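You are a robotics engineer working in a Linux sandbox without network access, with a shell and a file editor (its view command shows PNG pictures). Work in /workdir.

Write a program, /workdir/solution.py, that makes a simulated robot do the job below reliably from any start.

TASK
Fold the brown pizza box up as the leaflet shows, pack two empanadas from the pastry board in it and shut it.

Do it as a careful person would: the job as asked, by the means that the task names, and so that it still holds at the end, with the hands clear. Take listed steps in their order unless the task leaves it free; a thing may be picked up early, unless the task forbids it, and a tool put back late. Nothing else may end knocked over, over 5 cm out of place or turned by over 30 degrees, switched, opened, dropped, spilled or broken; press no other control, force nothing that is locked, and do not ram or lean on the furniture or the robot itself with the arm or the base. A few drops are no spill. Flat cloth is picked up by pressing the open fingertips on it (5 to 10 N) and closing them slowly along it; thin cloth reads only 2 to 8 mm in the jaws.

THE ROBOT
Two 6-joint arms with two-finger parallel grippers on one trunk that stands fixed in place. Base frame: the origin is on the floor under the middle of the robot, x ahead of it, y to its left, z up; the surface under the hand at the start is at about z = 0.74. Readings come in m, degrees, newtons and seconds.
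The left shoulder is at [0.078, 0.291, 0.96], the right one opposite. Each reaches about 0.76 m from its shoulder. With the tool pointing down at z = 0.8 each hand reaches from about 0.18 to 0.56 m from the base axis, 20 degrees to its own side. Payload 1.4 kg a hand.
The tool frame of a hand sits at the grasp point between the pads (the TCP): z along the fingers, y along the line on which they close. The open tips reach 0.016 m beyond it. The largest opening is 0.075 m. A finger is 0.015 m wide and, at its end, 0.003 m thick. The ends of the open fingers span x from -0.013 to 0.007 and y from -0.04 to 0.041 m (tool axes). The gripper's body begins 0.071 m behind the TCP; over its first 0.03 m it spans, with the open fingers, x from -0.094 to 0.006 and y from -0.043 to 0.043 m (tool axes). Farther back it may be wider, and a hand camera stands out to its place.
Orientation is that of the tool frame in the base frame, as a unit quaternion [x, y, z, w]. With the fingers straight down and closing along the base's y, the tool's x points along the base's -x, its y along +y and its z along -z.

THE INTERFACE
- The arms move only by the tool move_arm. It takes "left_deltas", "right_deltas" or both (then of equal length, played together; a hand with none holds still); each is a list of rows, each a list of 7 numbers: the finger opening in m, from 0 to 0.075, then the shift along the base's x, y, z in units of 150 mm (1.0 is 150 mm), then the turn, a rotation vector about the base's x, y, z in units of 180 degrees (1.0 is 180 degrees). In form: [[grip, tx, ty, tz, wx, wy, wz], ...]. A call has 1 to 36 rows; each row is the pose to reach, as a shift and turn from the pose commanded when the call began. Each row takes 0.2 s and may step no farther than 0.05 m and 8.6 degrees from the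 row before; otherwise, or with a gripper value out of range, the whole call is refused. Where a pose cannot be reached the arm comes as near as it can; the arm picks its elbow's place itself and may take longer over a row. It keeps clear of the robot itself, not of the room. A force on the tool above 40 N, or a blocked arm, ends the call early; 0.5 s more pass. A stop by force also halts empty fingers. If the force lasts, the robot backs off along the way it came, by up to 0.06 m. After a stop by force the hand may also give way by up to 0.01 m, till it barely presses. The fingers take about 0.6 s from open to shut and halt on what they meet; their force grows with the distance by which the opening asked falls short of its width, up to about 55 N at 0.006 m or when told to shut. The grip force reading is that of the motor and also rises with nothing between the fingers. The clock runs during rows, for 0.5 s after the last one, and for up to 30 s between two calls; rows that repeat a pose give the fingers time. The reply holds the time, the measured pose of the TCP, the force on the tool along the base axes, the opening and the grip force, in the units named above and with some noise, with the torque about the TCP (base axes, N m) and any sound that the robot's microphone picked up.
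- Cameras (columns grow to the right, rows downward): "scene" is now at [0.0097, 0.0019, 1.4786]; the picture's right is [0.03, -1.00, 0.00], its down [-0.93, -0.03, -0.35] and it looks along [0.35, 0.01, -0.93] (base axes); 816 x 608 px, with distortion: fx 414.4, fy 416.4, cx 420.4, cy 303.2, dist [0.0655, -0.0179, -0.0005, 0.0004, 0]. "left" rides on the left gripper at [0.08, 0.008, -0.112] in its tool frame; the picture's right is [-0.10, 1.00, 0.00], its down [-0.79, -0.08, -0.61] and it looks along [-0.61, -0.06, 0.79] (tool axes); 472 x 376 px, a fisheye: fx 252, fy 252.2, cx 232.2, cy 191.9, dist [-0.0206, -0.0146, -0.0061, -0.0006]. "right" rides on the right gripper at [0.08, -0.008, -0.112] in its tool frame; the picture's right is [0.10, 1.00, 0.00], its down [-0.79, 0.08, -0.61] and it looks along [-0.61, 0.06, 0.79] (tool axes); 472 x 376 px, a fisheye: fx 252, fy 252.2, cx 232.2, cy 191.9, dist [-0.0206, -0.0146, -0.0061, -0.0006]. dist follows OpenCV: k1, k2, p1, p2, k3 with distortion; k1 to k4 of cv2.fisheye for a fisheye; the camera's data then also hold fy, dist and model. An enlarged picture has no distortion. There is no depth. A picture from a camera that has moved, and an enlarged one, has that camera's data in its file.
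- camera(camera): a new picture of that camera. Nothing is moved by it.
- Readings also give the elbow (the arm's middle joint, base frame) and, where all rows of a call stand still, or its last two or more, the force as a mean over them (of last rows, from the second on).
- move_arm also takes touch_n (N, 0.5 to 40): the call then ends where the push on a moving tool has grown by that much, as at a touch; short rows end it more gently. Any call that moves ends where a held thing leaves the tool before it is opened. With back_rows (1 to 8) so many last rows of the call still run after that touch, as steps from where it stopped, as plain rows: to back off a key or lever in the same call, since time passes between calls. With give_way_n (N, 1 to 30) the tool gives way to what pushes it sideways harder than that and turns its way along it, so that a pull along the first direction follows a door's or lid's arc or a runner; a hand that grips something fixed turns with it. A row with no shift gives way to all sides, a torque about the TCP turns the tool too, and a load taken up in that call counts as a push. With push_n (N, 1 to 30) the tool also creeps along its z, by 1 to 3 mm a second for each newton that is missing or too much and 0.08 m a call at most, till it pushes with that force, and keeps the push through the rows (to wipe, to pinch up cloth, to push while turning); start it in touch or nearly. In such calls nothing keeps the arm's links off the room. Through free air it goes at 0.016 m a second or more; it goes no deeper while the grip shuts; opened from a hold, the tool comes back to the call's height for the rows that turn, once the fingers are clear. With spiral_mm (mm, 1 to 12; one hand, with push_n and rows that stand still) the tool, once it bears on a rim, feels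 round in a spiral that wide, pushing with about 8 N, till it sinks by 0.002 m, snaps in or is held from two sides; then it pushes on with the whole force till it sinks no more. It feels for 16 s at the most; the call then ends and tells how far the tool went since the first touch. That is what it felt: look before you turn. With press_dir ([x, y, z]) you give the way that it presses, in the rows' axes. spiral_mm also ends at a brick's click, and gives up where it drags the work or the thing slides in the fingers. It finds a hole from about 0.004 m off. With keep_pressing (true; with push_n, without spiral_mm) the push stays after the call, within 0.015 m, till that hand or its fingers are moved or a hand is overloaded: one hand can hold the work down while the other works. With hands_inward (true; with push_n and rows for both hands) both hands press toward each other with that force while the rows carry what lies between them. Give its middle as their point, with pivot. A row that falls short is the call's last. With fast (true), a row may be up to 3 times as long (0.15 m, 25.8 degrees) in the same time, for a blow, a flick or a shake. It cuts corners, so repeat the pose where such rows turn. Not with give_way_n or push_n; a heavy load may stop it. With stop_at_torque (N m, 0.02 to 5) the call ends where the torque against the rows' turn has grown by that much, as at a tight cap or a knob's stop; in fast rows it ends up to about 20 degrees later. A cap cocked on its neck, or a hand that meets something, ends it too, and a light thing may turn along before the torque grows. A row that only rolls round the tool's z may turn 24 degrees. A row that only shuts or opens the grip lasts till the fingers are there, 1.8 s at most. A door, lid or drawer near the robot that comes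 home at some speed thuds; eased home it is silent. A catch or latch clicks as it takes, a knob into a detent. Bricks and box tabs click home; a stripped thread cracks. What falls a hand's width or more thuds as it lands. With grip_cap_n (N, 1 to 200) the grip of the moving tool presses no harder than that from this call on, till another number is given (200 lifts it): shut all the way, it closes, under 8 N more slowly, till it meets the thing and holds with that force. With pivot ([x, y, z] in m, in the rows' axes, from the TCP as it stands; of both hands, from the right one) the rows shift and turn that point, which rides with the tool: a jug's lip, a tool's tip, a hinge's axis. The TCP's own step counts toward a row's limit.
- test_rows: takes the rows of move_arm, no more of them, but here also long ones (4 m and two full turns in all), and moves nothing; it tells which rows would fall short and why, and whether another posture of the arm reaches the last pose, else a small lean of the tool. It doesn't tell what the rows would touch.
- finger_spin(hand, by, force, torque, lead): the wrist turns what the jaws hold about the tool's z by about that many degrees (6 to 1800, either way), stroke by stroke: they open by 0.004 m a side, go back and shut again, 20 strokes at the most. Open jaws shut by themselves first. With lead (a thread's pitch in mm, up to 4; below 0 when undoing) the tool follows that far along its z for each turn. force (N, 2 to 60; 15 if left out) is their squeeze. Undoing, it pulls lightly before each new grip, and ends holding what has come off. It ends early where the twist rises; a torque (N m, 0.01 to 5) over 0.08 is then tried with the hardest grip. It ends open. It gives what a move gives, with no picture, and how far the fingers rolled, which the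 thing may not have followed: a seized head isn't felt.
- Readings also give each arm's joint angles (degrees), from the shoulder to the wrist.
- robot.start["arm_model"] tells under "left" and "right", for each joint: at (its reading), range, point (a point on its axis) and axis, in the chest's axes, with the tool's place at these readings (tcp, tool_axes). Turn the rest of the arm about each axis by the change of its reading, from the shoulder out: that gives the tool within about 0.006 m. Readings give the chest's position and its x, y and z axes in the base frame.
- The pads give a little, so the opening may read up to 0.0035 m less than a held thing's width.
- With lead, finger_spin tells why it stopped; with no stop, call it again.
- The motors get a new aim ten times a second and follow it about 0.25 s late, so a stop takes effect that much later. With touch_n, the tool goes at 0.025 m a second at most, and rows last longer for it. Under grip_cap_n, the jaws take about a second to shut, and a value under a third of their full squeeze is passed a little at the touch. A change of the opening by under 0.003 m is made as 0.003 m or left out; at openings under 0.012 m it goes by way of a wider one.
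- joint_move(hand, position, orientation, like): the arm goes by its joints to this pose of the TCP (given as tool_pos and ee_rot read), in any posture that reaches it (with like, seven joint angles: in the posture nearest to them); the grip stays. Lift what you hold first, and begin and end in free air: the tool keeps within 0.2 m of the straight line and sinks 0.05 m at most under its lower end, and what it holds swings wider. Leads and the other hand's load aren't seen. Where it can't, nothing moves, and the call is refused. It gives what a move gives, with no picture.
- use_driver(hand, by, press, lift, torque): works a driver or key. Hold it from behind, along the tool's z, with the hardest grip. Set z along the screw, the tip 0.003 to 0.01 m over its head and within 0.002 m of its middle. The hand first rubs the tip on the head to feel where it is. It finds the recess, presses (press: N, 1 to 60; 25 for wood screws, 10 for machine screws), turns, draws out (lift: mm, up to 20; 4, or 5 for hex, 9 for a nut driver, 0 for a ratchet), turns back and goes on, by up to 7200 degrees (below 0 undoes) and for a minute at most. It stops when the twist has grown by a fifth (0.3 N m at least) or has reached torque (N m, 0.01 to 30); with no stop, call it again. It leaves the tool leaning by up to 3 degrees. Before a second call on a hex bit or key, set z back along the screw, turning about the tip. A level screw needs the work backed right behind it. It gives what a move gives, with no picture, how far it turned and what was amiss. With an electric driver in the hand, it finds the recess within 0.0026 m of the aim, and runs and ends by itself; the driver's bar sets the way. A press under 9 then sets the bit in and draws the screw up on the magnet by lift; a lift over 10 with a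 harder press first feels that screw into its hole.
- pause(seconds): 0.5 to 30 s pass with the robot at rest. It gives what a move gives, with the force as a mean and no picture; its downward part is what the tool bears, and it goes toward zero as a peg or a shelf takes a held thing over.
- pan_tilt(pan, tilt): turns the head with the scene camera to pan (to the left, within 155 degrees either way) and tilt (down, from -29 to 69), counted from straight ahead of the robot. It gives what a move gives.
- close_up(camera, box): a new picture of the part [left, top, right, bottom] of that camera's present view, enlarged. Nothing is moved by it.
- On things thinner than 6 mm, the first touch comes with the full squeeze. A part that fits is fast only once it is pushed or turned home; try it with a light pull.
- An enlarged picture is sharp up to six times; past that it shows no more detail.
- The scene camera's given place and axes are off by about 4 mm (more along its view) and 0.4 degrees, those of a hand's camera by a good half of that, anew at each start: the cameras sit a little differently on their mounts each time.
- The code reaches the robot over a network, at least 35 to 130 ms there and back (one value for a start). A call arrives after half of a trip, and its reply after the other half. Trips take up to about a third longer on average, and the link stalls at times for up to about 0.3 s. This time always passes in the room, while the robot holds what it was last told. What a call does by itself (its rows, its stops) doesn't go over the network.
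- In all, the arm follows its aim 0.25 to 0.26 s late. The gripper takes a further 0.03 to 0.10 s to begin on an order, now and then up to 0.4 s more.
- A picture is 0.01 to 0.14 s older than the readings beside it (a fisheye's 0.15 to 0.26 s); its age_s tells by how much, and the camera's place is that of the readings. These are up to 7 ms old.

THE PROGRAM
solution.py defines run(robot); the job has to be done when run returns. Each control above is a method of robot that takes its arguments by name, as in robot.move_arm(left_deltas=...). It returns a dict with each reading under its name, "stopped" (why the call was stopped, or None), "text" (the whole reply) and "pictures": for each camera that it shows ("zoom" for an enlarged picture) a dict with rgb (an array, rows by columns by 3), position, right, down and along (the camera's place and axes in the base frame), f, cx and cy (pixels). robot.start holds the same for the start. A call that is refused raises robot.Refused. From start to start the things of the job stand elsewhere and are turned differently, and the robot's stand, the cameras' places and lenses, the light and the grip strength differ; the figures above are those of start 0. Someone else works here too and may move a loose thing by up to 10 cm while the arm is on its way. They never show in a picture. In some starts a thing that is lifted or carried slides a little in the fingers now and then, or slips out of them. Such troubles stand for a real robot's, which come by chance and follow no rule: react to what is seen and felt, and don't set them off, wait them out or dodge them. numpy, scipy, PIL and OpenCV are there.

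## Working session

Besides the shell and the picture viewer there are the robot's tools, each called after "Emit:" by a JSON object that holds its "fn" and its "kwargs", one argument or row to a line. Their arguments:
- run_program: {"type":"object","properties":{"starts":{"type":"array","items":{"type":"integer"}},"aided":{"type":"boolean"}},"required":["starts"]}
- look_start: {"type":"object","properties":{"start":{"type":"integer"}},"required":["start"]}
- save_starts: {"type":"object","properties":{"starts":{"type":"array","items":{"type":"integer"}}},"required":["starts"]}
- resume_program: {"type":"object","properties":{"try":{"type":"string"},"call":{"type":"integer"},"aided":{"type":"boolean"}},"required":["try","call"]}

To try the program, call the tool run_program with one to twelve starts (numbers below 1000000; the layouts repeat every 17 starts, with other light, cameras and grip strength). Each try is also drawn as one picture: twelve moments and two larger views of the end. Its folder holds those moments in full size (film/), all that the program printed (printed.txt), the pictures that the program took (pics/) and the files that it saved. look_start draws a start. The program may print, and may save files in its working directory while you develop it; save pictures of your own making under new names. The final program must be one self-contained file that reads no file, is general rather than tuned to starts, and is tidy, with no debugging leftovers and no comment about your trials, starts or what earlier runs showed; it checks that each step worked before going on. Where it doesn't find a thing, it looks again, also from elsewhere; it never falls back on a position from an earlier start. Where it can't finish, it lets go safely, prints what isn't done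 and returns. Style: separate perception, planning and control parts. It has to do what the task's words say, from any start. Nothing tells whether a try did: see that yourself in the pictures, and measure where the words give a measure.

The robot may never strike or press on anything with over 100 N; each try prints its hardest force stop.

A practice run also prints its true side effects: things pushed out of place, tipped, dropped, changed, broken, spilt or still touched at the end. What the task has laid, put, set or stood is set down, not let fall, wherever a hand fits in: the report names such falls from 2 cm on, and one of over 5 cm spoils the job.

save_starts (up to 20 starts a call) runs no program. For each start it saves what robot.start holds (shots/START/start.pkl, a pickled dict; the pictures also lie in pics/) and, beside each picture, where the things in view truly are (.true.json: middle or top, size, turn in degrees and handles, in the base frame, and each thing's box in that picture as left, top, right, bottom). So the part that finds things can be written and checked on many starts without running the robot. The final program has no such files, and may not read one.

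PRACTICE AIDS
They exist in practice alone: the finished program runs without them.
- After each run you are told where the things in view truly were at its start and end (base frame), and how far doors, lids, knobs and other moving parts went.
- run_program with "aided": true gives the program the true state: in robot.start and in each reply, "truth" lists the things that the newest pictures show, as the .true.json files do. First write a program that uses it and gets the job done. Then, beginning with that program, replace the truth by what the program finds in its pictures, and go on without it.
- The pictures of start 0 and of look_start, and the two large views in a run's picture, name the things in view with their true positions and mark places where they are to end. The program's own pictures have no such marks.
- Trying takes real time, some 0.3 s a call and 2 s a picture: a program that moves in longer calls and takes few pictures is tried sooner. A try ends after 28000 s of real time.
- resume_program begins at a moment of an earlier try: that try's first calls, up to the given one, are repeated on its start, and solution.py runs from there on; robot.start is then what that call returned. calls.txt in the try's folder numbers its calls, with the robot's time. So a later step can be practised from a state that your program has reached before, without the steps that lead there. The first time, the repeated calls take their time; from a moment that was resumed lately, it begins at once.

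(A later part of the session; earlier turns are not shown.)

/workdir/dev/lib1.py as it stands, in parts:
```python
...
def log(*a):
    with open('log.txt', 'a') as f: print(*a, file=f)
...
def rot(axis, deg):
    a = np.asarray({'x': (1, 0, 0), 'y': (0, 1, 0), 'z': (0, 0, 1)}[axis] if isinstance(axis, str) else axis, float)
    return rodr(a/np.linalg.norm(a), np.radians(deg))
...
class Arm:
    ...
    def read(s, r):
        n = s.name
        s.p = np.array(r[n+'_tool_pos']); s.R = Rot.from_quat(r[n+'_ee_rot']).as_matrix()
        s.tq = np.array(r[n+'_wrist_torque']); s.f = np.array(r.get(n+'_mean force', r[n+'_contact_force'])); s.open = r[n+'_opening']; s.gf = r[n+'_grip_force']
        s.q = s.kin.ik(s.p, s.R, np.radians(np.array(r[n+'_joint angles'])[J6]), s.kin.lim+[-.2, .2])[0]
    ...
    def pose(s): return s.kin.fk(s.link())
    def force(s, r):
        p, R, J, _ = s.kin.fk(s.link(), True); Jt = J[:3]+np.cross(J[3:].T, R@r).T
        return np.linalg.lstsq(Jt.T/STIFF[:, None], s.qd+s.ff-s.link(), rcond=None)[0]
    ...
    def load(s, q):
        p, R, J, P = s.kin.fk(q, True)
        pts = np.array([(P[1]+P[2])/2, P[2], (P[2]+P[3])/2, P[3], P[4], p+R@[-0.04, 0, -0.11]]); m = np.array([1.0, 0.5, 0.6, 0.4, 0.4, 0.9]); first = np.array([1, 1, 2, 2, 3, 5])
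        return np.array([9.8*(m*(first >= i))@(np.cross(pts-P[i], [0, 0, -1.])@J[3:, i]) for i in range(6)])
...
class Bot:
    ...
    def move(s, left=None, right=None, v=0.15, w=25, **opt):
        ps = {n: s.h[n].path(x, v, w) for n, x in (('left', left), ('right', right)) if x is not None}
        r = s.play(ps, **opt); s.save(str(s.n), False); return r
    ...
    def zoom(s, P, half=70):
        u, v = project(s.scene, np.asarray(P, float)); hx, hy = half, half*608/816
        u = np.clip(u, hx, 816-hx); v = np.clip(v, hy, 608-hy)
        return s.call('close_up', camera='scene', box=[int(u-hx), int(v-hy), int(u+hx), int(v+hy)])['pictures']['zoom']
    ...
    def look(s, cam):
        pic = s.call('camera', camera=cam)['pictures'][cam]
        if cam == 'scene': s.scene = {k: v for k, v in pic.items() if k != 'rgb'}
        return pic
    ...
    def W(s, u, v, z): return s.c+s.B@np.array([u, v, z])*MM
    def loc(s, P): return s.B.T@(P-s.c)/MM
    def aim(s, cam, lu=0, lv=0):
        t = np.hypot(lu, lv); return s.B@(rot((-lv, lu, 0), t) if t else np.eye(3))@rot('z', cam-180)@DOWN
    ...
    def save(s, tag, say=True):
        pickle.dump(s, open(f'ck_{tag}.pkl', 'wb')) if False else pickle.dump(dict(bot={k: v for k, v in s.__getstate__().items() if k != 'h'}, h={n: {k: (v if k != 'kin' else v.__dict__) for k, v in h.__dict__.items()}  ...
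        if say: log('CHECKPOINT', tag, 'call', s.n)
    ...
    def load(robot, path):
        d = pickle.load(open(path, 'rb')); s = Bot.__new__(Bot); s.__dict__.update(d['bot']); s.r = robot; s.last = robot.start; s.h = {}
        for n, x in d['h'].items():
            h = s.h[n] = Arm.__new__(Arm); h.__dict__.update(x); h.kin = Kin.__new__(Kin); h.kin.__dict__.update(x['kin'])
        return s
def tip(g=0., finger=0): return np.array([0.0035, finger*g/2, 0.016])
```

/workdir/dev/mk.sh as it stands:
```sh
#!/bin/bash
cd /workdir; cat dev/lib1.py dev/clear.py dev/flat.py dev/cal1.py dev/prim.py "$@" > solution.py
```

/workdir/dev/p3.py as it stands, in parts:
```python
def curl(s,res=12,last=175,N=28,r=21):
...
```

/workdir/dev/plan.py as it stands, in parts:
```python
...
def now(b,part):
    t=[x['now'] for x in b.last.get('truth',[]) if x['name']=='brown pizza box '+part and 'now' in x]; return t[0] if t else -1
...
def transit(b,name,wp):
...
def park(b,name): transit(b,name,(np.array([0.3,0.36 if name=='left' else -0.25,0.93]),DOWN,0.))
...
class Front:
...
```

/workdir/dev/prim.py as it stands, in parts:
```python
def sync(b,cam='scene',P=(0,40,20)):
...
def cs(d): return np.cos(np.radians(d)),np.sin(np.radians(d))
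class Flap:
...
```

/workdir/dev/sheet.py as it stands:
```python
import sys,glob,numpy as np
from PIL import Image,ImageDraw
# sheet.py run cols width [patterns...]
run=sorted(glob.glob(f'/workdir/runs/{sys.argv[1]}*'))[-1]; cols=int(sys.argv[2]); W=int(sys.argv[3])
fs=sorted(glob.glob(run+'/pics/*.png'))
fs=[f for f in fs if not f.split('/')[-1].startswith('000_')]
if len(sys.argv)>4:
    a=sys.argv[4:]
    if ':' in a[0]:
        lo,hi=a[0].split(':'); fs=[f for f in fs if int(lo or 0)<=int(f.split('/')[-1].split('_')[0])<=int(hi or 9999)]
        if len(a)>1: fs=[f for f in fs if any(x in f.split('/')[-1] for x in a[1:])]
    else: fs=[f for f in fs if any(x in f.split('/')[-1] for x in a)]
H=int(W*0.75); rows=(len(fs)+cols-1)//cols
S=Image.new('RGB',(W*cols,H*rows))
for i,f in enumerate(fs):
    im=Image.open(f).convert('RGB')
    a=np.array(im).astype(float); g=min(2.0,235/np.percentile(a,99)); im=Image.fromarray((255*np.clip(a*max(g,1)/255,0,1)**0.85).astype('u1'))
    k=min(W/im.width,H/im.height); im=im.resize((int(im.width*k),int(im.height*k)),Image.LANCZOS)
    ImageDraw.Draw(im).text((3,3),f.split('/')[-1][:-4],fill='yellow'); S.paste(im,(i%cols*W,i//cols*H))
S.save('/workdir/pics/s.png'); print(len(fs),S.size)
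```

View /workdir/pics/s.png

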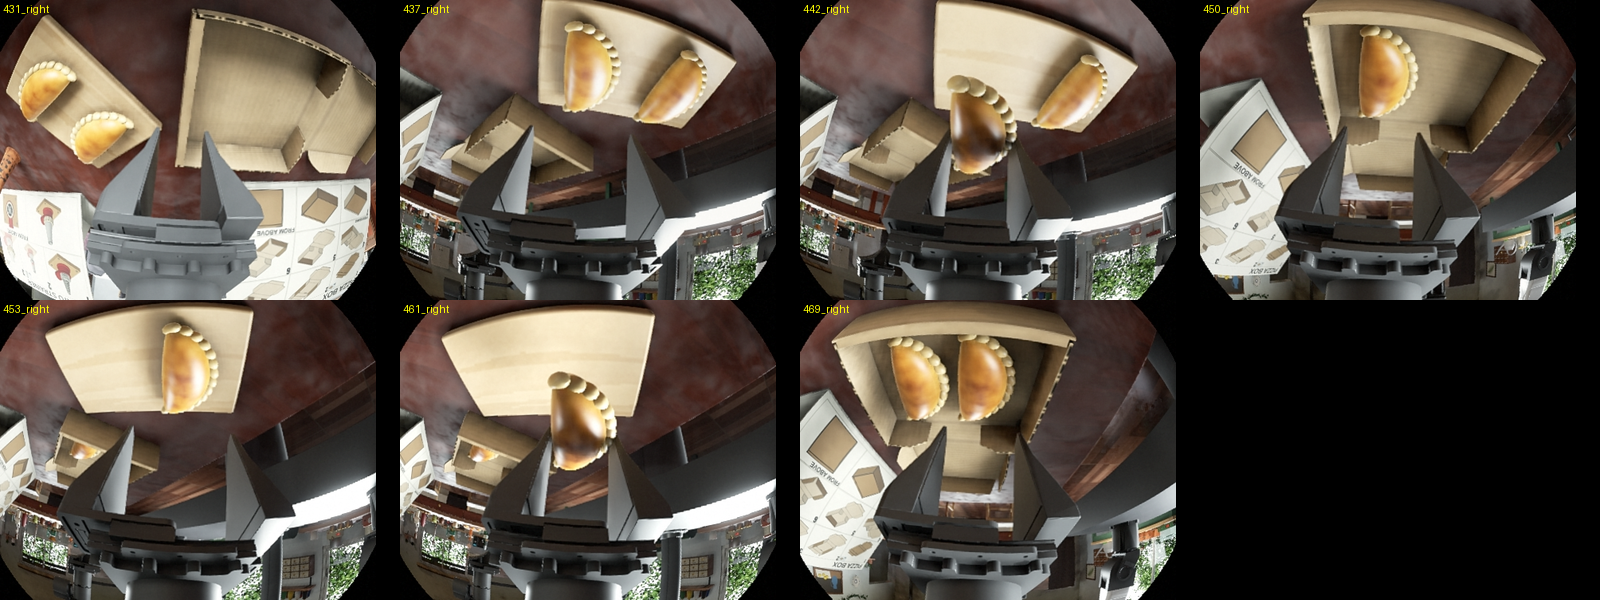

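```bash
cd /workdir
cat >> dev/p3.py <<'E'
class Lid:
    def __init__(s,b,R): s.b,s.R=b,R
    def go(s,tag,wps,**k):
        b=s.b; b.move(left=wps,**k); h=b.h['left']; p,R=h.pose(); P=b.loc(p+R@tip()); F=b.B.T@h.force(tip()); bx=b.loc(np.array(b.tbox['centre']))
        log(f"{b.n} {tag} {P[1]:.0f},{P[2]:.0f} F{F[1]:.1f},{F[2]:.1f} o{h.open*1000:.0f}/{h.gf:.0f} ="+' '.join(f'{now(b,k):.1f}' for k in ('back wall','lid','lid flap','left lid wing','right lid wing'))+f" bx{bx[0]:.0f},{bx[1]:.0f},{b.tbox['tilt']}")
    def flap(s,ph,g,n=None,cmd=None,up=14,t=None):
        c,k=cs(ph); return s.b.at((0,76.5+185*c-up*k,1.5+185*k+up*c),rot(s.b.B[:,0],ph if t is None else t)@s.R,g*MM,0,n,cmd=cmd)
    def at(s,v,z,n=None,F=(0,0)): return s.b.at((0,v,z),s.R,0.,0,n,(0,*F))
    def rim(s,ph,d=25,n=2): c,k=cs(ph); return s.at(76.5+187.5*c+1.5*k+4,1.5+187.5*k-d,n,(-1.2*k-.5*c,.6*c))
    def over(s,al,T=1.,pull=0,n=2,r=117): c,k=cs(al); return s.at(75-r*c+3*k,44.6+r*k+2*c,n,(-T*k+pull,-T*c-.4*k))
def lid(b):
    s=Lid(b,b.aim(180)); f=Front(b,b.aim(180,-10,0)); transit(b,'right',f.at(-73,80,24,0))
    f.go('down',[f.at(-73,33,24,0)],0); f.go('shut',[f.at(-73,33,10,0,8,cmd=-1)],0,grip_cap_n=14)
    transit(b,'left',s.flap(0,40,up=80)); s.go('down',[s.flap(0,40)]); s.go('shut',[s.flap(0,6,8,-1)],grip_cap_n=10)
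    s.go('lift',[s.flap(p,6,2,-1) for p in (8,16,24,32,38)]); s.go('back',[s.flap(p,6,2,-1) for p in (30,23,17)])
    s.go('open',[s.flap(17,30,3),s.flap(17,30,3,up=50),s.at(278,112,4),s.at(276,28)],grip_cap_n=200); b.save('ajar')
    for A in ((17,24,32),(42,52,62),(72,82,90)): s.go(f'rim{A[-1]}',[s.rim(p) for p in A])
    s.go('al72',[s.over(a) for a in (82,72)]); b.save('over')
    f.go('open',[f.at(-73,33,24,0,3),f.at(-73,62,24,0),f.at(-190,80,24,0)],0,grip_cap_n=200); b.look('right')
    for A,pull in (((62,52,42),0),((34,26),.5),((20,15),1.5),((11,),1.5),((7,),1),((2,),0)): s.go(f'al{A[-1]}',[s.over(a,pull=pull,n=3) for a in A])
    b.look('right'); b.save('down')
    for N in (4,8,14): s.go(f'press{N}',[s.over(0,N,n=4)])
    b.look('right'); s.go('off',[s.over(0,0,n=2),s.over(6,0,n=3),s.over(14,0,n=3),s.over(30,0,n=3)]); b.look('right'); b.save('shut')
E
cat > dev/e45.py <<'E'
def run(robot):
    b=Bot.load(robot,'/workdir/runs/058_start16/ck_packed.pkl'); park(b,'right')
    f=Flap(b,'left',(77.3,200),(1,0),34.7,b.aim(90,0,0)); f.part='right lid wing'; f.curl(34,172); sync(b,P=(0,100,0)); b.save('ready')
    lid(b)
E
bash dev/mk.sh dev/plan.py dev/p2.py dev/p3.py dev/e45.py; python3 dev/dry.py 16
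```

```text
dry ok 40 calls 77 s
```

Emit:
{"fn": "resume_program", "kwargs": {
  "try": "runs/058_start16",
  "call": 407,
  "aided": true
}}

```text
start 16: the program crashed; ended at 900 s after 26 calls; force stops 0; side effects: empanada box front is still touched; empanada box inner is still touched; picture: runs/059_start16/film.png
truly, at the start (base frame, m): brown pizza box middle [0.387, 0.152, 0.741], turned -6.0 degrees; empanada middle [0.333, -0.188, 0.769], turned 117.0 degrees; brown pizza box inside top [0.387, 0.153, 0.743], turned -6.0 degrees; empanada middle [0.41, -0.136, 0.769], turned 129.0 degrees; pastry board middle [0.372, -0.162, 0.747], turned 124.0 degrees; brown pizza box left side middle [0.285, 0.163, 0.741], turned to 0.0 degrees (shut 90.0, open 0.0); brown pizza box left front ear middle [0.274, 0.063, 0.741], turned to -0.0 degrees (shut 90.0, open 0.0); brown pizza box front wall middle [0.377, 0.054, 0.741], turned to -0.0 degrees (shut 90.0, open 0.0); brown pizza box wall top middle [0.374, 0.029, 0.741], turned to -0.0 degrees (shut 90.0, open 0.0); brown pizza box inner wall middle [0.372, 0.005, 0.741], turned to 0.0 degrees (shut 90.0, open 0.0); brown pizza box left back ear middle [0.295, 0.26, 0.741], turned to 0.0 degrees (shut 90.0, open 0.0); brown pizza box back wall middle [0.398, 0.249, 0.741], turned to -0.0 degrees (shut 90.0, open 0.0); brown pizza box right side middle [0.49, 0.141, 0.741], turned to 0.0 degrees (shut 90.0, open 0.0); brown pizza box right front ear middle [0.479, 0.041, 0.741], turned to -0.0 degrees (shut 90.0, open 0.0); brown pizza box right back ear middle [0.5, 0.238, 0.741], turned to 0.0 degrees (shut 90.0, open 0.0); brown pizza box left lid wing middle [0.315, 0.354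, 0.741], turned to 0.0 degrees (shut 90.0, open 0.0)
truly, at the end (base frame, m): brown pizza box middle [0.367, 0.056, 0.741], turned -4.0 degrees; empanada middle [0.395, 0.054, 0.758], turned 84.0 degrees; brown pizza box inside top [0.367, 0.057, 0.743], turned -4.0 degrees; empanada middle [0.334, 0.055, 0.758], turned 85.0 degrees; brown pizza box wall top middle [0.362, -0.018, 0.785], turned to 87.2 degrees (shut 90.0, open 0.0); brown pizza box inner wall middle [0.362, -0.014, 0.764], turned to 92.0 degrees (shut 90.0, open 0.0); brown pizza box front wall middle [0.362, -0.021, 0.763], turned to 89.4 degrees (shut 90.0, open 0.0); brown pizza box right front ear middle [0.417, -0.021, 0.763], turned to 89.5 degrees (shut 90.0, open 0.0); brown pizza box left front ear middle [0.307, -0.014, 0.763], turned to 89.5 degrees (shut 90.0, open 0.0); brown pizza box right side middle [0.449, 0.05, 0.763], turned to 88.9 degrees (shut 90.0, open 0.0); brown pizza box left side middle [0.285, 0.061, 0.763], turned to 89.5 degrees (shut 90.0, open 0.0); pastry board middle [0.372, -0.162, 0.747], turned 124.0 degrees; brown pizza box right back ear middle [0.429, 0.126, 0.763], turned to 86.7 degrees (shut 90.0, open 0.0); brown pizza box left back ear middle [0.315, 0.134, 0.763], turned to 86.8 degrees (shut 90.0, open 0.0); brown pizza box back wall middle [0.373, 0.153, 0.744], turned to 7.0 degrees (shut 90.0, open 0.0); brown pizza box lid middle [0.38, 0.246, 0.755], turned to -0.2 degrees (shut 90.0, open 0.0)
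truly, parts that move: brown pizza box left side turns from 90 (shut) to 0 (open) degrees: 0 at the start, 0 to 89.5 on the way, 89.5 at the end; brown pizza box left front ear turns from 90 (shut) to 0 (open) degrees: -0 at the start, -0 to 89.6 on the way, 89.5 at the end; brown pizza box front wall turns from 90 (shut) to 0 (open) degrees: -0 at the start, -0 to 89.4 on the way, 89.4 at the end; brown pizza box wall top turns from 90 (shut) to 0 (open) degrees: -0 at the start, -0 to 87.9 on the way, 87.2 at the end; brown pizza box inner wall turns from 90 (shut) to 0 (open) degrees: 0 at the start, 0 to 92.2 on the way, 92 at the end; brown pizza box left back ear turns from 90 (shut) to 0 (open) degrees: 0 at the start, 0 to 87 on the way, 86.8 at the end; brown pizza box back wall turns from 90 (shut) to 0 (open) degrees: -0 at the start, -0.1 to 7 on the way, 7 at the end; brown pizza box right side turns from 90 (shut) to 0 (open) degrees: 0 at the start, 0 to 89 on the way, 88.9 at the end
Traceback (most recent call last):
  File "solution.py", line 570, in run
    lid(b)
    ~~~^^^
  File "solution.py", line 561, in lid
    s.go('al72',[s.over(a) for a in (82,72)]); b.save('over')
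    ~~~~^^^^^^^^^^^^^^^^^^^^^^^^^^^^^^^^^^^^^
  File "solution.py", line 547, in go
    b=s.b; b.move(left=wps,**k); h=b.h['left']; p,R=h.pose(); P=b.loc(p+R@tip()); F=b.B.T@h.force(tip()); bx=b.loc(np.array(b.tbox['centre']))
           ~~~~~~^^^^^^^^^^^^^^
  File "solution.py", line 124, in move
    r = s.play(ps, **opt); s.save(str(s.n), False); return r
  File "solution.py", line 141, in play
    if 'held thing' not in (r['stopped'] or ''): raise RuntimeError('stop')
                                                 ^^^^^^^^^^^^^^^^^^^^^^^^^^
RuntimeError: stop
```

```bash
cd /workdir; cut -c1-230 runs/059_start16/log.txt
```

```text
413 down A-38,0.3 B37,-1.8 o75/0 =34 bx0
414 shut A-38,0.3 B22,-0.1 o60/5 =47 bx0
415  96 t24 g42 A-41,-1.3 B-6,12.0 o37/0 =108 bx0
416  172 t13 g13 A-41,-4.3 B-28,-1.8 o13/0 =172 bx0
417 ease A-30,21.3 B3,23.6 o34/0 =91 bx-6
418 off A-30,75.7 B4,78.0 o34/0 =91 bx-6
419 sync [366.  52. 740.] -4.0 LBE=86.8 LLW=92.4 LS=89.5 LF=94.0 RBE=86.7 RLW=90.7 RS=89.0 |[0 0 1]-4,0
CHECKPOINT ready call 419
421 down -71,33 F-0.1,0.1 o24/0 =89.3 87.2 91.9 90 89 90 90
422 shut -72,31 F-0.3,1.0 o10/9 =89.4 87.2 92.0 90 89 90 90
425 down 261,17 F-0.1,-0.7 o40/0 =-1.0 0.0 94.0 92.4 90.6 bx1,4,0
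426 shut 267,16 F-1.1,-0.3 o3/13 =-1.0 -0.1 90.9 92.4 90.6 bx1,3,0
427 lift 217,127 F-0.9,0.2 o3/13 =-1.0 14.1 87.5 92.4 90.6 bx1,3,0
428 back 253,73 F-0.6,-1.5 o2/13 =-1.0 4.4 89.3 92.4 90.6 bx1,3,0
429 open 276,29 F0.0,-0.9 o0/39 =-1.0 -1.5 89.4 92.4 90.6 bx1,4,0
CHECKPOINT ajar call 429
430 rim32 235,79 F-0.3,-1.3 o0/39 =-1.0 -0.2 95.1 92.4 90.6 bx1,4,0
431 rim62 164,144 F-0.2,-0.1 o0/40 =-1.0 -0.2 94.2 92.4 90.6 bx1,4,0
432 rim90 76,164 F-0.1,0.2 o0/40 =7.0 -0.2 -1.0 -1.0 -1.0 bx1,4,0
STOP None ['left hand out of reach, approached as far as the arm can: row 4 (row 4: the arm would meet the other arm; short by 0.011 m and 0.0 degrees)']
```

```bash
cd /workdir
cat > dev/e45.py <<'E'
def run(robot):
    b=Bot.load(robot,'/workdir/runs/059_start16/ck_ajar.pkl'); s=Lid(b,b.aim(180)); f=Front(b,b.aim(180,-10,0))
    s.go('low',[s.at(276,3)])
    for A in ((7,12,20,30),(42,52,62),(72,80)): s.go(f'rim{A[-1]}',[s.rim(p,min(25,p*3.2-3)) for p in A])
    b.save('up'); f.go('open',[f.at(-73,33,24,0,3),f.at(-73,62,24,0),f.at(-120,62,0,0,t=25),f.at(-100,36,0,0,t=45),f.at(-81,36,0,0,t=45)],0,grip_cap_n=200); sync(b,P=(0,60,60))
    s.go('rim90',[s.rim(90)]); s.go('al72',[s.over(a) for a in (82,72)]); b.save('over')
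    for A,pull in (((62,52),0),((42,34,26),.5),((20,15),1.5),((11,),1.5),((7,),1),((2,),0)):
        s.go(f'al{A[-1]}',[s.over(a,pull=pull,n=3) for a in A])
        if A[-1]==52: b.move(right=[f.at(-110,50,0,0,t=45),f.at(-190,70,0,0,t=35)]); b.look('right')
    b.look('right'); b.save('down')
    for N in (4,8,14): s.go(f'press{N}',[s.over(0,N,n=4)])
    b.look('right'); s.go('off',[s.over(0,0,n=2),s.over(6,0,n=3),s.over(14,0,n=3),s.over(30,0,n=3)]); b.look('right'); b.save('shut')
E
bash dev/mk.sh dev/plan.py dev/p2.py dev/p3.py dev/e45.py; python3 dev/dry.py 16
```

```text
dry ok 23 calls 32 s
```

Emit:
{"fn": "resume_program", "kwargs": {
  "try": "runs/059_start16",
  "call": 429,
  "aided": true
}}

```text
start 16: the program ran to its end; ended at 927 s after 23 calls; force stops 0; side effects: none; picture: runs/060_start16/film.png
truly, at the start (base frame, m): brown pizza box middle [0.387, 0.152, 0.741], turned -6.0 degrees; empanada middle [0.333, -0.188, 0.769], turned 117.0 degrees; brown pizza box inside top [0.387, 0.153, 0.743], turned -6.0 degrees; empanada middle [0.41, -0.136, 0.769], turned 129.0 degrees; pastry board middle [0.372, -0.162, 0.747], turned 124.0 degrees; brown pizza box left side middle [0.285, 0.163, 0.741], turned to 0.0 degrees (shut 90.0, open 0.0); brown pizza box left front ear middle [0.274, 0.063, 0.741], turned to -0.0 degrees (shut 90.0, open 0.0); brown pizza box front wall middle [0.377, 0.054, 0.741], turned to -0.0 degrees (shut 90.0, open 0.0); brown pizza box wall top middle [0.374, 0.029, 0.741], turned to -0.0 degrees (shut 90.0, open 0.0); brown pizza box inner wall middle [0.372, 0.005, 0.741], turned to 0.0 degrees (shut 90.0, open 0.0); brown pizza box left back ear middle [0.295, 0.26, 0.741], turned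 to 0.0 degrees (shut 90.0, open 0.0); brown pizza box back wall middle [0.398, 0.249, 0.741], turned to -0.0 degrees (shut 90.0, open 0.0); brown pizza box right side middle [0.49, 0.141, 0.741], turned to 0.0 degrees (shut 90.0, open 0.0); brown pizza box right front ear middle [0.479, 0.041, 0.741], turned to -0.0 degrees (shut 90.0, open 0.0); brown pizza box right back ear middle [0.5, 0.238, 0.741], turned to 0.0 degrees (shut 90.0, open 0.0); brown pizza box left lid wing middle [0.315, 0.354, 0.741], turned to 0.0 degrees (shut 90.0, open 0.0)
truly, at the end (base frame, m): brown pizza box middle [0.367, 0.055, 0.741], turned -4.0 degrees; empanada middle [0.395, 0.053, 0.758], turned 84.0 degrees; brown pizza box inside top [0.367, 0.057, 0.743], turned -4.0 degrees; empanada middle [0.333, 0.055, 0.758], turned 83.0 degrees; pastry board middle [0.372, -0.162, 0.747], turned 124.0 degrees; brown pizza box wall top middle [0.362, -0.018, 0.785], turned to 87.0 degrees (shut 90.0, open 0.0); brown pizza box inner wall middle [0.362, -0.015, 0.764], turned to 92.1 degrees (shut 90.0, open 0.0); brown pizza box front wall middle [0.362, -0.022, 0.763], turned to 89.3 degrees (shut 90.0, open 0.0); brown pizza box left front ear middle [0.307, -0.015, 0.763], turned to 89.5 degrees (shut 90.0, open 0.0); brown pizza box right side middle [0.449, 0.049, 0.763], turned to 88.9 degrees (shut 90.0, open 0.0); brown pizza box left side middle [0.285, 0.061, 0.763], turned to 89.5 degrees (shut 90.0, open 0.0); brown pizza box right back ear middle [0.429, 0.125, 0.763], turned to 86.7 degrees (shut 90.0, open 0.0); brown pizza box left back ear middle [0.315, 0.133, 0.763], turned to 86.8 degrees (shut 90.0, open 0.0); brown pizza box back wall middle [0.374, 0.153,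 0.743], turned to 4.6 degrees (shut 90.0, open 0.0); brown pizza box lid middle [0.38, 0.246, 0.748], turned to -1.9 degrees (shut 90.0, open 0.0); brown pizza box right lid wing middle [0.457, 0.242, 0.765], turned to 90.6 degrees (shut 90.0, open 0.0)
truly, parts that move: brown pizza box left side turns from 90 (shut) to 0 (open) degrees: 0 at the start, 0 to 89.5 on the way, 89.5 at the end; brown pizza box left front ear turns from 90 (shut) to 0 (open) degrees: -0 at the start, -0 to 89.5 on the way, 89.5 at the end; brown pizza box front wall turns from 90 (shut) to 0 (open) degrees: -0 at the start, -0 to 89.4 on the way, 89.3 at the end; brown pizza box wall top turns from 90 (shut) to 0 (open) degrees: -0 at the start, -0 to 87.2 on the way, 87 at the end; brown pizza box inner wall turns from 90 (shut) to 0 (open) degrees: 0 at the start, 0 to 92.1 on the way, 92.1 at the end; brown pizza box left back ear turns from 90 (shut) to 0 (open) degrees: 0 at the start, 0 to 86.9 on the way, 86.8 at the end; brown pizza box back wall turns from 90 (shut) to 0 (open) degrees: -0 at the start, -0 to 4.6 on the way, 4.6 at the end; brown pizza box right side turns from 90 (shut) to 0 (open) degrees: 0 at the start, 0 to 89 on the way, 88.9 at the end
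```

```bash
cd /workdir; cut -c1-130 runs/060_start16/log.txt | head -8; python3 dev/sheet.py 060 3 500 | tail -1
```

```text
430 low 276,5 F0.0,-1.4 o0/40 =-1.0 -2.9 94.6 92.4 90.6 bx1,4,0
431 rim30 254,75 F-2.7,-2.1 o0/39 =-1.0 7.3 101.0 92.4 90.6 bx1,3,0
432 rim62 164,143 F-0.3,-0.1 o0/40 =-1.0 -1.9 94.1 92.4 90.6 bx1,3,0
433 rim80 109,163 F-0.2,-0.2 o0/39 =4.6 -1.9 -1.0 92.4 90.6 bx1,3,0
CHECKPOINT up call 433
434 open -81,36 F0.1,-0.0 o0/41 =89.3 87.0 92.1 90 89 -1 -1
435 sync [367.  55. 740.] -4.0 BW=4.6 FW=89.3 IW=92.1 LBE=86.8 LFE=89.5 LLW=92.4 LS=89.5 lid=-1.9 RBE=86.7 RS=88.9 WT=87.0 |[0 0 1
436 rim90 76,165 F-0.1,0.1 o0/39 =4.6 -1.9 -1.0 -1.0 90.6 bx0,0,0
5 (1500, 750)
```

```bash
cd /workdir; python3 - <<'E'
s=open('dev/p3.py').read()
s=s.replace("def at(s,v,z,n=None,F=(0,0)): return s.b.at((0,v,z),s.R,0.,0,n,(0,*F))","def at(s,v,z,n=None,F=(0,0),t=0): return s.b.at((0,v,z),rot(s.b.B[:,0],t)@s.R,0.,0,n,(0,*F))")
s=s.replace("def rim(s,ph,d=25,n=2): c,k=cs(ph); return s.at(76.5+187.5*c+1.5*k+4,1.5+187.5*k-d,n,(-1.2*k-.5*c,.6*c))","def rim(s,ph,d=25,N=0,n=2,t=0): c,k=cs(ph); return s.at(76.5+187.5*c+1.5*k+3,1.5+187.5*k-d,n,(-1.*k-N*c,1.*c-N*k*.3),t)")
open('dev/p3.py','w').write(s)
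s=open('dev/e45.py').read()
a=s.index("    s.go('low'"); e=s.index("    b.save('up')")
s=s[:a]+"""    s.go('low',[s.at(280,8,t=-8),s.at(278,0,3,(0,-1),-8),s.at(268,0,3,(-1,-1),-8),s.at(268,0,3,(-3.5,0),-8)])
    for A in ((7,12),(18,25,32),(42,52,62),(72,80)): s.go(f'rim{A[-1]}',[s.rim(p,min(25,11+p*.2),3.5*max(0,min(1,(80-p)/40)),2,min(0,p/8-8)) for p in A]); b.zoom(b.W(0,150,50),70)
"""+s[e:]
open('dev/e45.py','w').write(s)
E
bash dev/mk.sh dev/plan.py dev/p2.py dev/p3.py dev/e45.py; python3 dev/dry.py 16
```

```text
dry ok 28 calls 34 s
```

Emit:
{"fn": "resume_program", "kwargs": {
  "try": "runs/059_start16",
  "call": 429,
  "aided": true
}}

```text
start 16: the program ran to its end; ended at 930 s after 28 calls; force stops 0; side effects: empanada board was pushed out of place; empanada box lid is still touched; picture: runs/061_start16/film.png
truly, at the start (base frame, m): brown pizza box middle [0.387, 0.152, 0.741], turned -6.0 degrees; empanada middle [0.333, -0.188, 0.769], turned 117.0 degrees; brown pizza box inside top [0.387, 0.153, 0.743], turned -6.0 degrees; empanada middle [0.41, -0.136, 0.769], turned 129.0 degrees; pastry board middle [0.372, -0.162, 0.747], turned 124.0 degrees; brown pizza box left side middle [0.285, 0.163, 0.741], turned to 0.0 degrees (shut 90.0, open 0.0); brown pizza box left front ear middle [0.274, 0.063, 0.741], turned to -0.0 degrees (shut 90.0, open 0.0); brown pizza box front wall middle [0.377, 0.054, 0.741], turned to -0.0 degrees (shut 90.0, open 0.0); brown pizza box wall top middle [0.374, 0.029, 0.741], turned to -0.0 degrees (shut 90.0, open 0.0); brown pizza box inner wall middle [0.372, 0.005, 0.741], turned to 0.0 degrees (shut 90.0, open 0.0); brown pizza box left back ear middle [0.295, 0.26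, 0.741], turned to 0.0 degrees (shut 90.0, open 0.0); brown pizza box back wall middle [0.398, 0.249, 0.741], turned to -0.0 degrees (shut 90.0, open 0.0); brown pizza box right side middle [0.49, 0.141, 0.741], turned to 0.0 degrees (shut 90.0, open 0.0); brown pizza box right front ear middle [0.479, 0.041, 0.741], turned to -0.0 degrees (shut 90.0, open 0.0); brown pizza box right back ear middle [0.5, 0.238, 0.741], turned to 0.0 degrees (shut 90.0, open 0.0); brown pizza box left lid wing middle [0.315, 0.354, 0.741], turned to 0.0 degrees (shut 90.0, open 0.0)
truly, at the end (base frame, m): brown pizza box middle [0.377, -0.058, 0.741], turned 6.0 degrees; empanada middle [0.406, -0.056, 0.758], turned 93.0 degrees; brown pizza box inside top [0.377, -0.057, 0.743], turned 6.0 degrees; empanada middle [0.345, -0.065, 0.758], turned 95.0 degrees; brown pizza box lid middle [0.368, 0.025, 0.834], turned to 73.9 degrees (shut 90.0, open 0.0); brown pizza box wall top middle [0.385, -0.131, 0.785], turned to 86.9 degrees (shut 90.0, open 0.0); brown pizza box lid flap middle [0.372, -0.017, 0.893], turned to 94.3 degrees (shut 90.0, open 0.0); brown pizza box left front ear middle [0.331, -0.137, 0.763], turned to 89.5 degrees (shut 90.0, open 0.0); brown pizza box front wall middle [0.386, -0.135, 0.763], turned to 89.3 degrees (shut 90.0, open 0.0); brown pizza box inner wall middle [0.385, -0.128, 0.764], turned to 92.2 degrees (shut 90.0, open 0.0); brown pizza box right lid wing middle [0.446, 0.017, 0.831], turned to 90.7 degrees (shut 90.0, open 0.0); brown pizza box left lid wing middle [0.294, 0.0, 0.831], turned to 92.7 degrees (shut 90.0, open 0.0); brown pizza box back wall middle [0.367, 0.035, 0.755], turned to 38.0 degrees (shut 90.0, open 0.0); pastry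 board middle [0.367, -0.215, 0.747], turned 101.0 degrees; brown pizza box right front ear middle [0.44, -0.125, 0.763], turned to 89.5 degrees (shut 90.0, open 0.0); brown pizza box right back ear middle [0.426, 0.022, 0.763], turned to 87.5 degrees (shut 90.0, open 0.0)
truly, parts that move: brown pizza box left side turns from 90 (shut) to 0 (open) degrees: 0 at the start, 0 to 89.5 on the way, 89.5 at the end; brown pizza box left front ear turns from 90 (shut) to 0 (open) degrees: -0 at the start, -0 to 89.6 on the way, 89.5 at the end; brown pizza box front wall turns from 90 (shut) to 0 (open) degrees: -0 at the start, -0 to 89.8 on the way, 89.3 at the end; brown pizza box wall top turns from 90 (shut) to 0 (open) degrees: -0 at the start, -0 to 87.2 on the way, 86.9 at the end; brown pizza box inner wall turns from 90 (shut) to 0 (open) degrees: 0 at the start, 0 to 92.2 on the way, 92.2 at the end; brown pizza box left back ear turns from 90 (shut) to 0 (open) degrees: 0 at the start, 0 to 114.6 on the way, 114.6 at the end; brown pizza box back wall turns from 90 (shut) to 0 (open) degrees: -0 at the start, -0 to 44.5 on the way, 38 at the end; brown pizza box right side turns from 90 (shut) to 0 (open) degrees: 0 at the start, 0 to 88.9 on the way, 88.9 at the end
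```

```bash
cd /workdir; cut -c1-130 runs/061_start16/log.txt; python3 dev/sheet.py 061 3 500 zoom | tail -1
```

```text
430 low 270,2 F-3.9,-1.1 o0/40 =-1.0 -1.5 96.5 92.4 90.6 bx1,3,0
431 rim12 264,31 F-3.7,-1.6 o0/39 =-1.0 2.3 96.5 92.4 90.6 bx1,3,0
433 rim32 239,89 F-3.4,-2.5 o0/39 =-1.0 12.0 96.5 92.4 90.6 bx1,3,0
435 rim62 167,147 F-1.3,-1.5 o0/39 =-1.0 45.9 94.5 92.4 90.6 bx1,3,0
437 rim80 114,161 F-0.9,0.2 o0/39 =-1.0 56.5 94.5 92.4 90.6 bx1,3,0
CHECKPOINT up call 438
439 open -85,34 F1.9,-0.8 o0/40 =89.3 86.9 92.1 90 89 90 90
440 sync [365.  49. 740.] -3.0 FW=89.3 IW=92.1 LFE=89.5 LLW=92.4 LS=89.5 lid=55.7 LF=94.5 RFE=89.5 RLW=90.6 RS=88.9 WT=86.9 |[0 0 
441 rim90 82,164 F-1.0,0.1 o0/39 =-1.0 63.3 94.5 92.4 90.6 bx-0,1,0
442 al72 47,156 F-1.7,-0.6 o0/39 =-1.0 76.0 94.5 92.3 90.6 bx-0,1,0
CHECKPOINT over call 442
443 al52 41,151 F-6.2,-6.9 o0/40 =-1.0 75.3 94.5 92.2 90.3 bx2,0,0
446 al26 -13,105 F-2.4,-4.3 o0/40 =42.2 76.1 94.4 91.5 89.5 bx14,-84,0
447 al15 -20,95 F-2.0,-8.6 o0/39 =42.9 76.1 94.4 91.4 89.4 bx18,-95,0
448 al11 -21,80 F-1.8,-5.5 o0/39 =42.5 76.3 94.3 91.4 89.2 bx18,-105,0
449 al7 -22,79 F-2.5,-8.4 o0/39 =42.8 76.2 94.3 91.4 89.2 bx18,-105,0
450 al2 -23,78 F-3.9,-12.2 o0/40 =42.8 76.3 94.3 91.4 89.2 bx18,-105,0
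CHECKPOINT down call 451
452 press4 -23,78 F-3.9,-16.5 o0/39 =42.6 76.5 94.3 91.5 89.3 bx18,-105,0
453 press8 -23,77 F-3.7,-20.3 o0/39 =42.4 76.7 94.3 91.8 89.6 bx18,-105,0
454 press14 -21,75 F-3.3,-25.5 o0/39 =42.1 77.0 94.3 92.2 90.2 bx18,-106,0
456 off -18,105 F-1.7,-0.5 o0/39 =38.1 73.9 94.3 92.7 90.7 bx18,-106,0
CHECKPOINT shut call 457
5 (1500, 750)
```

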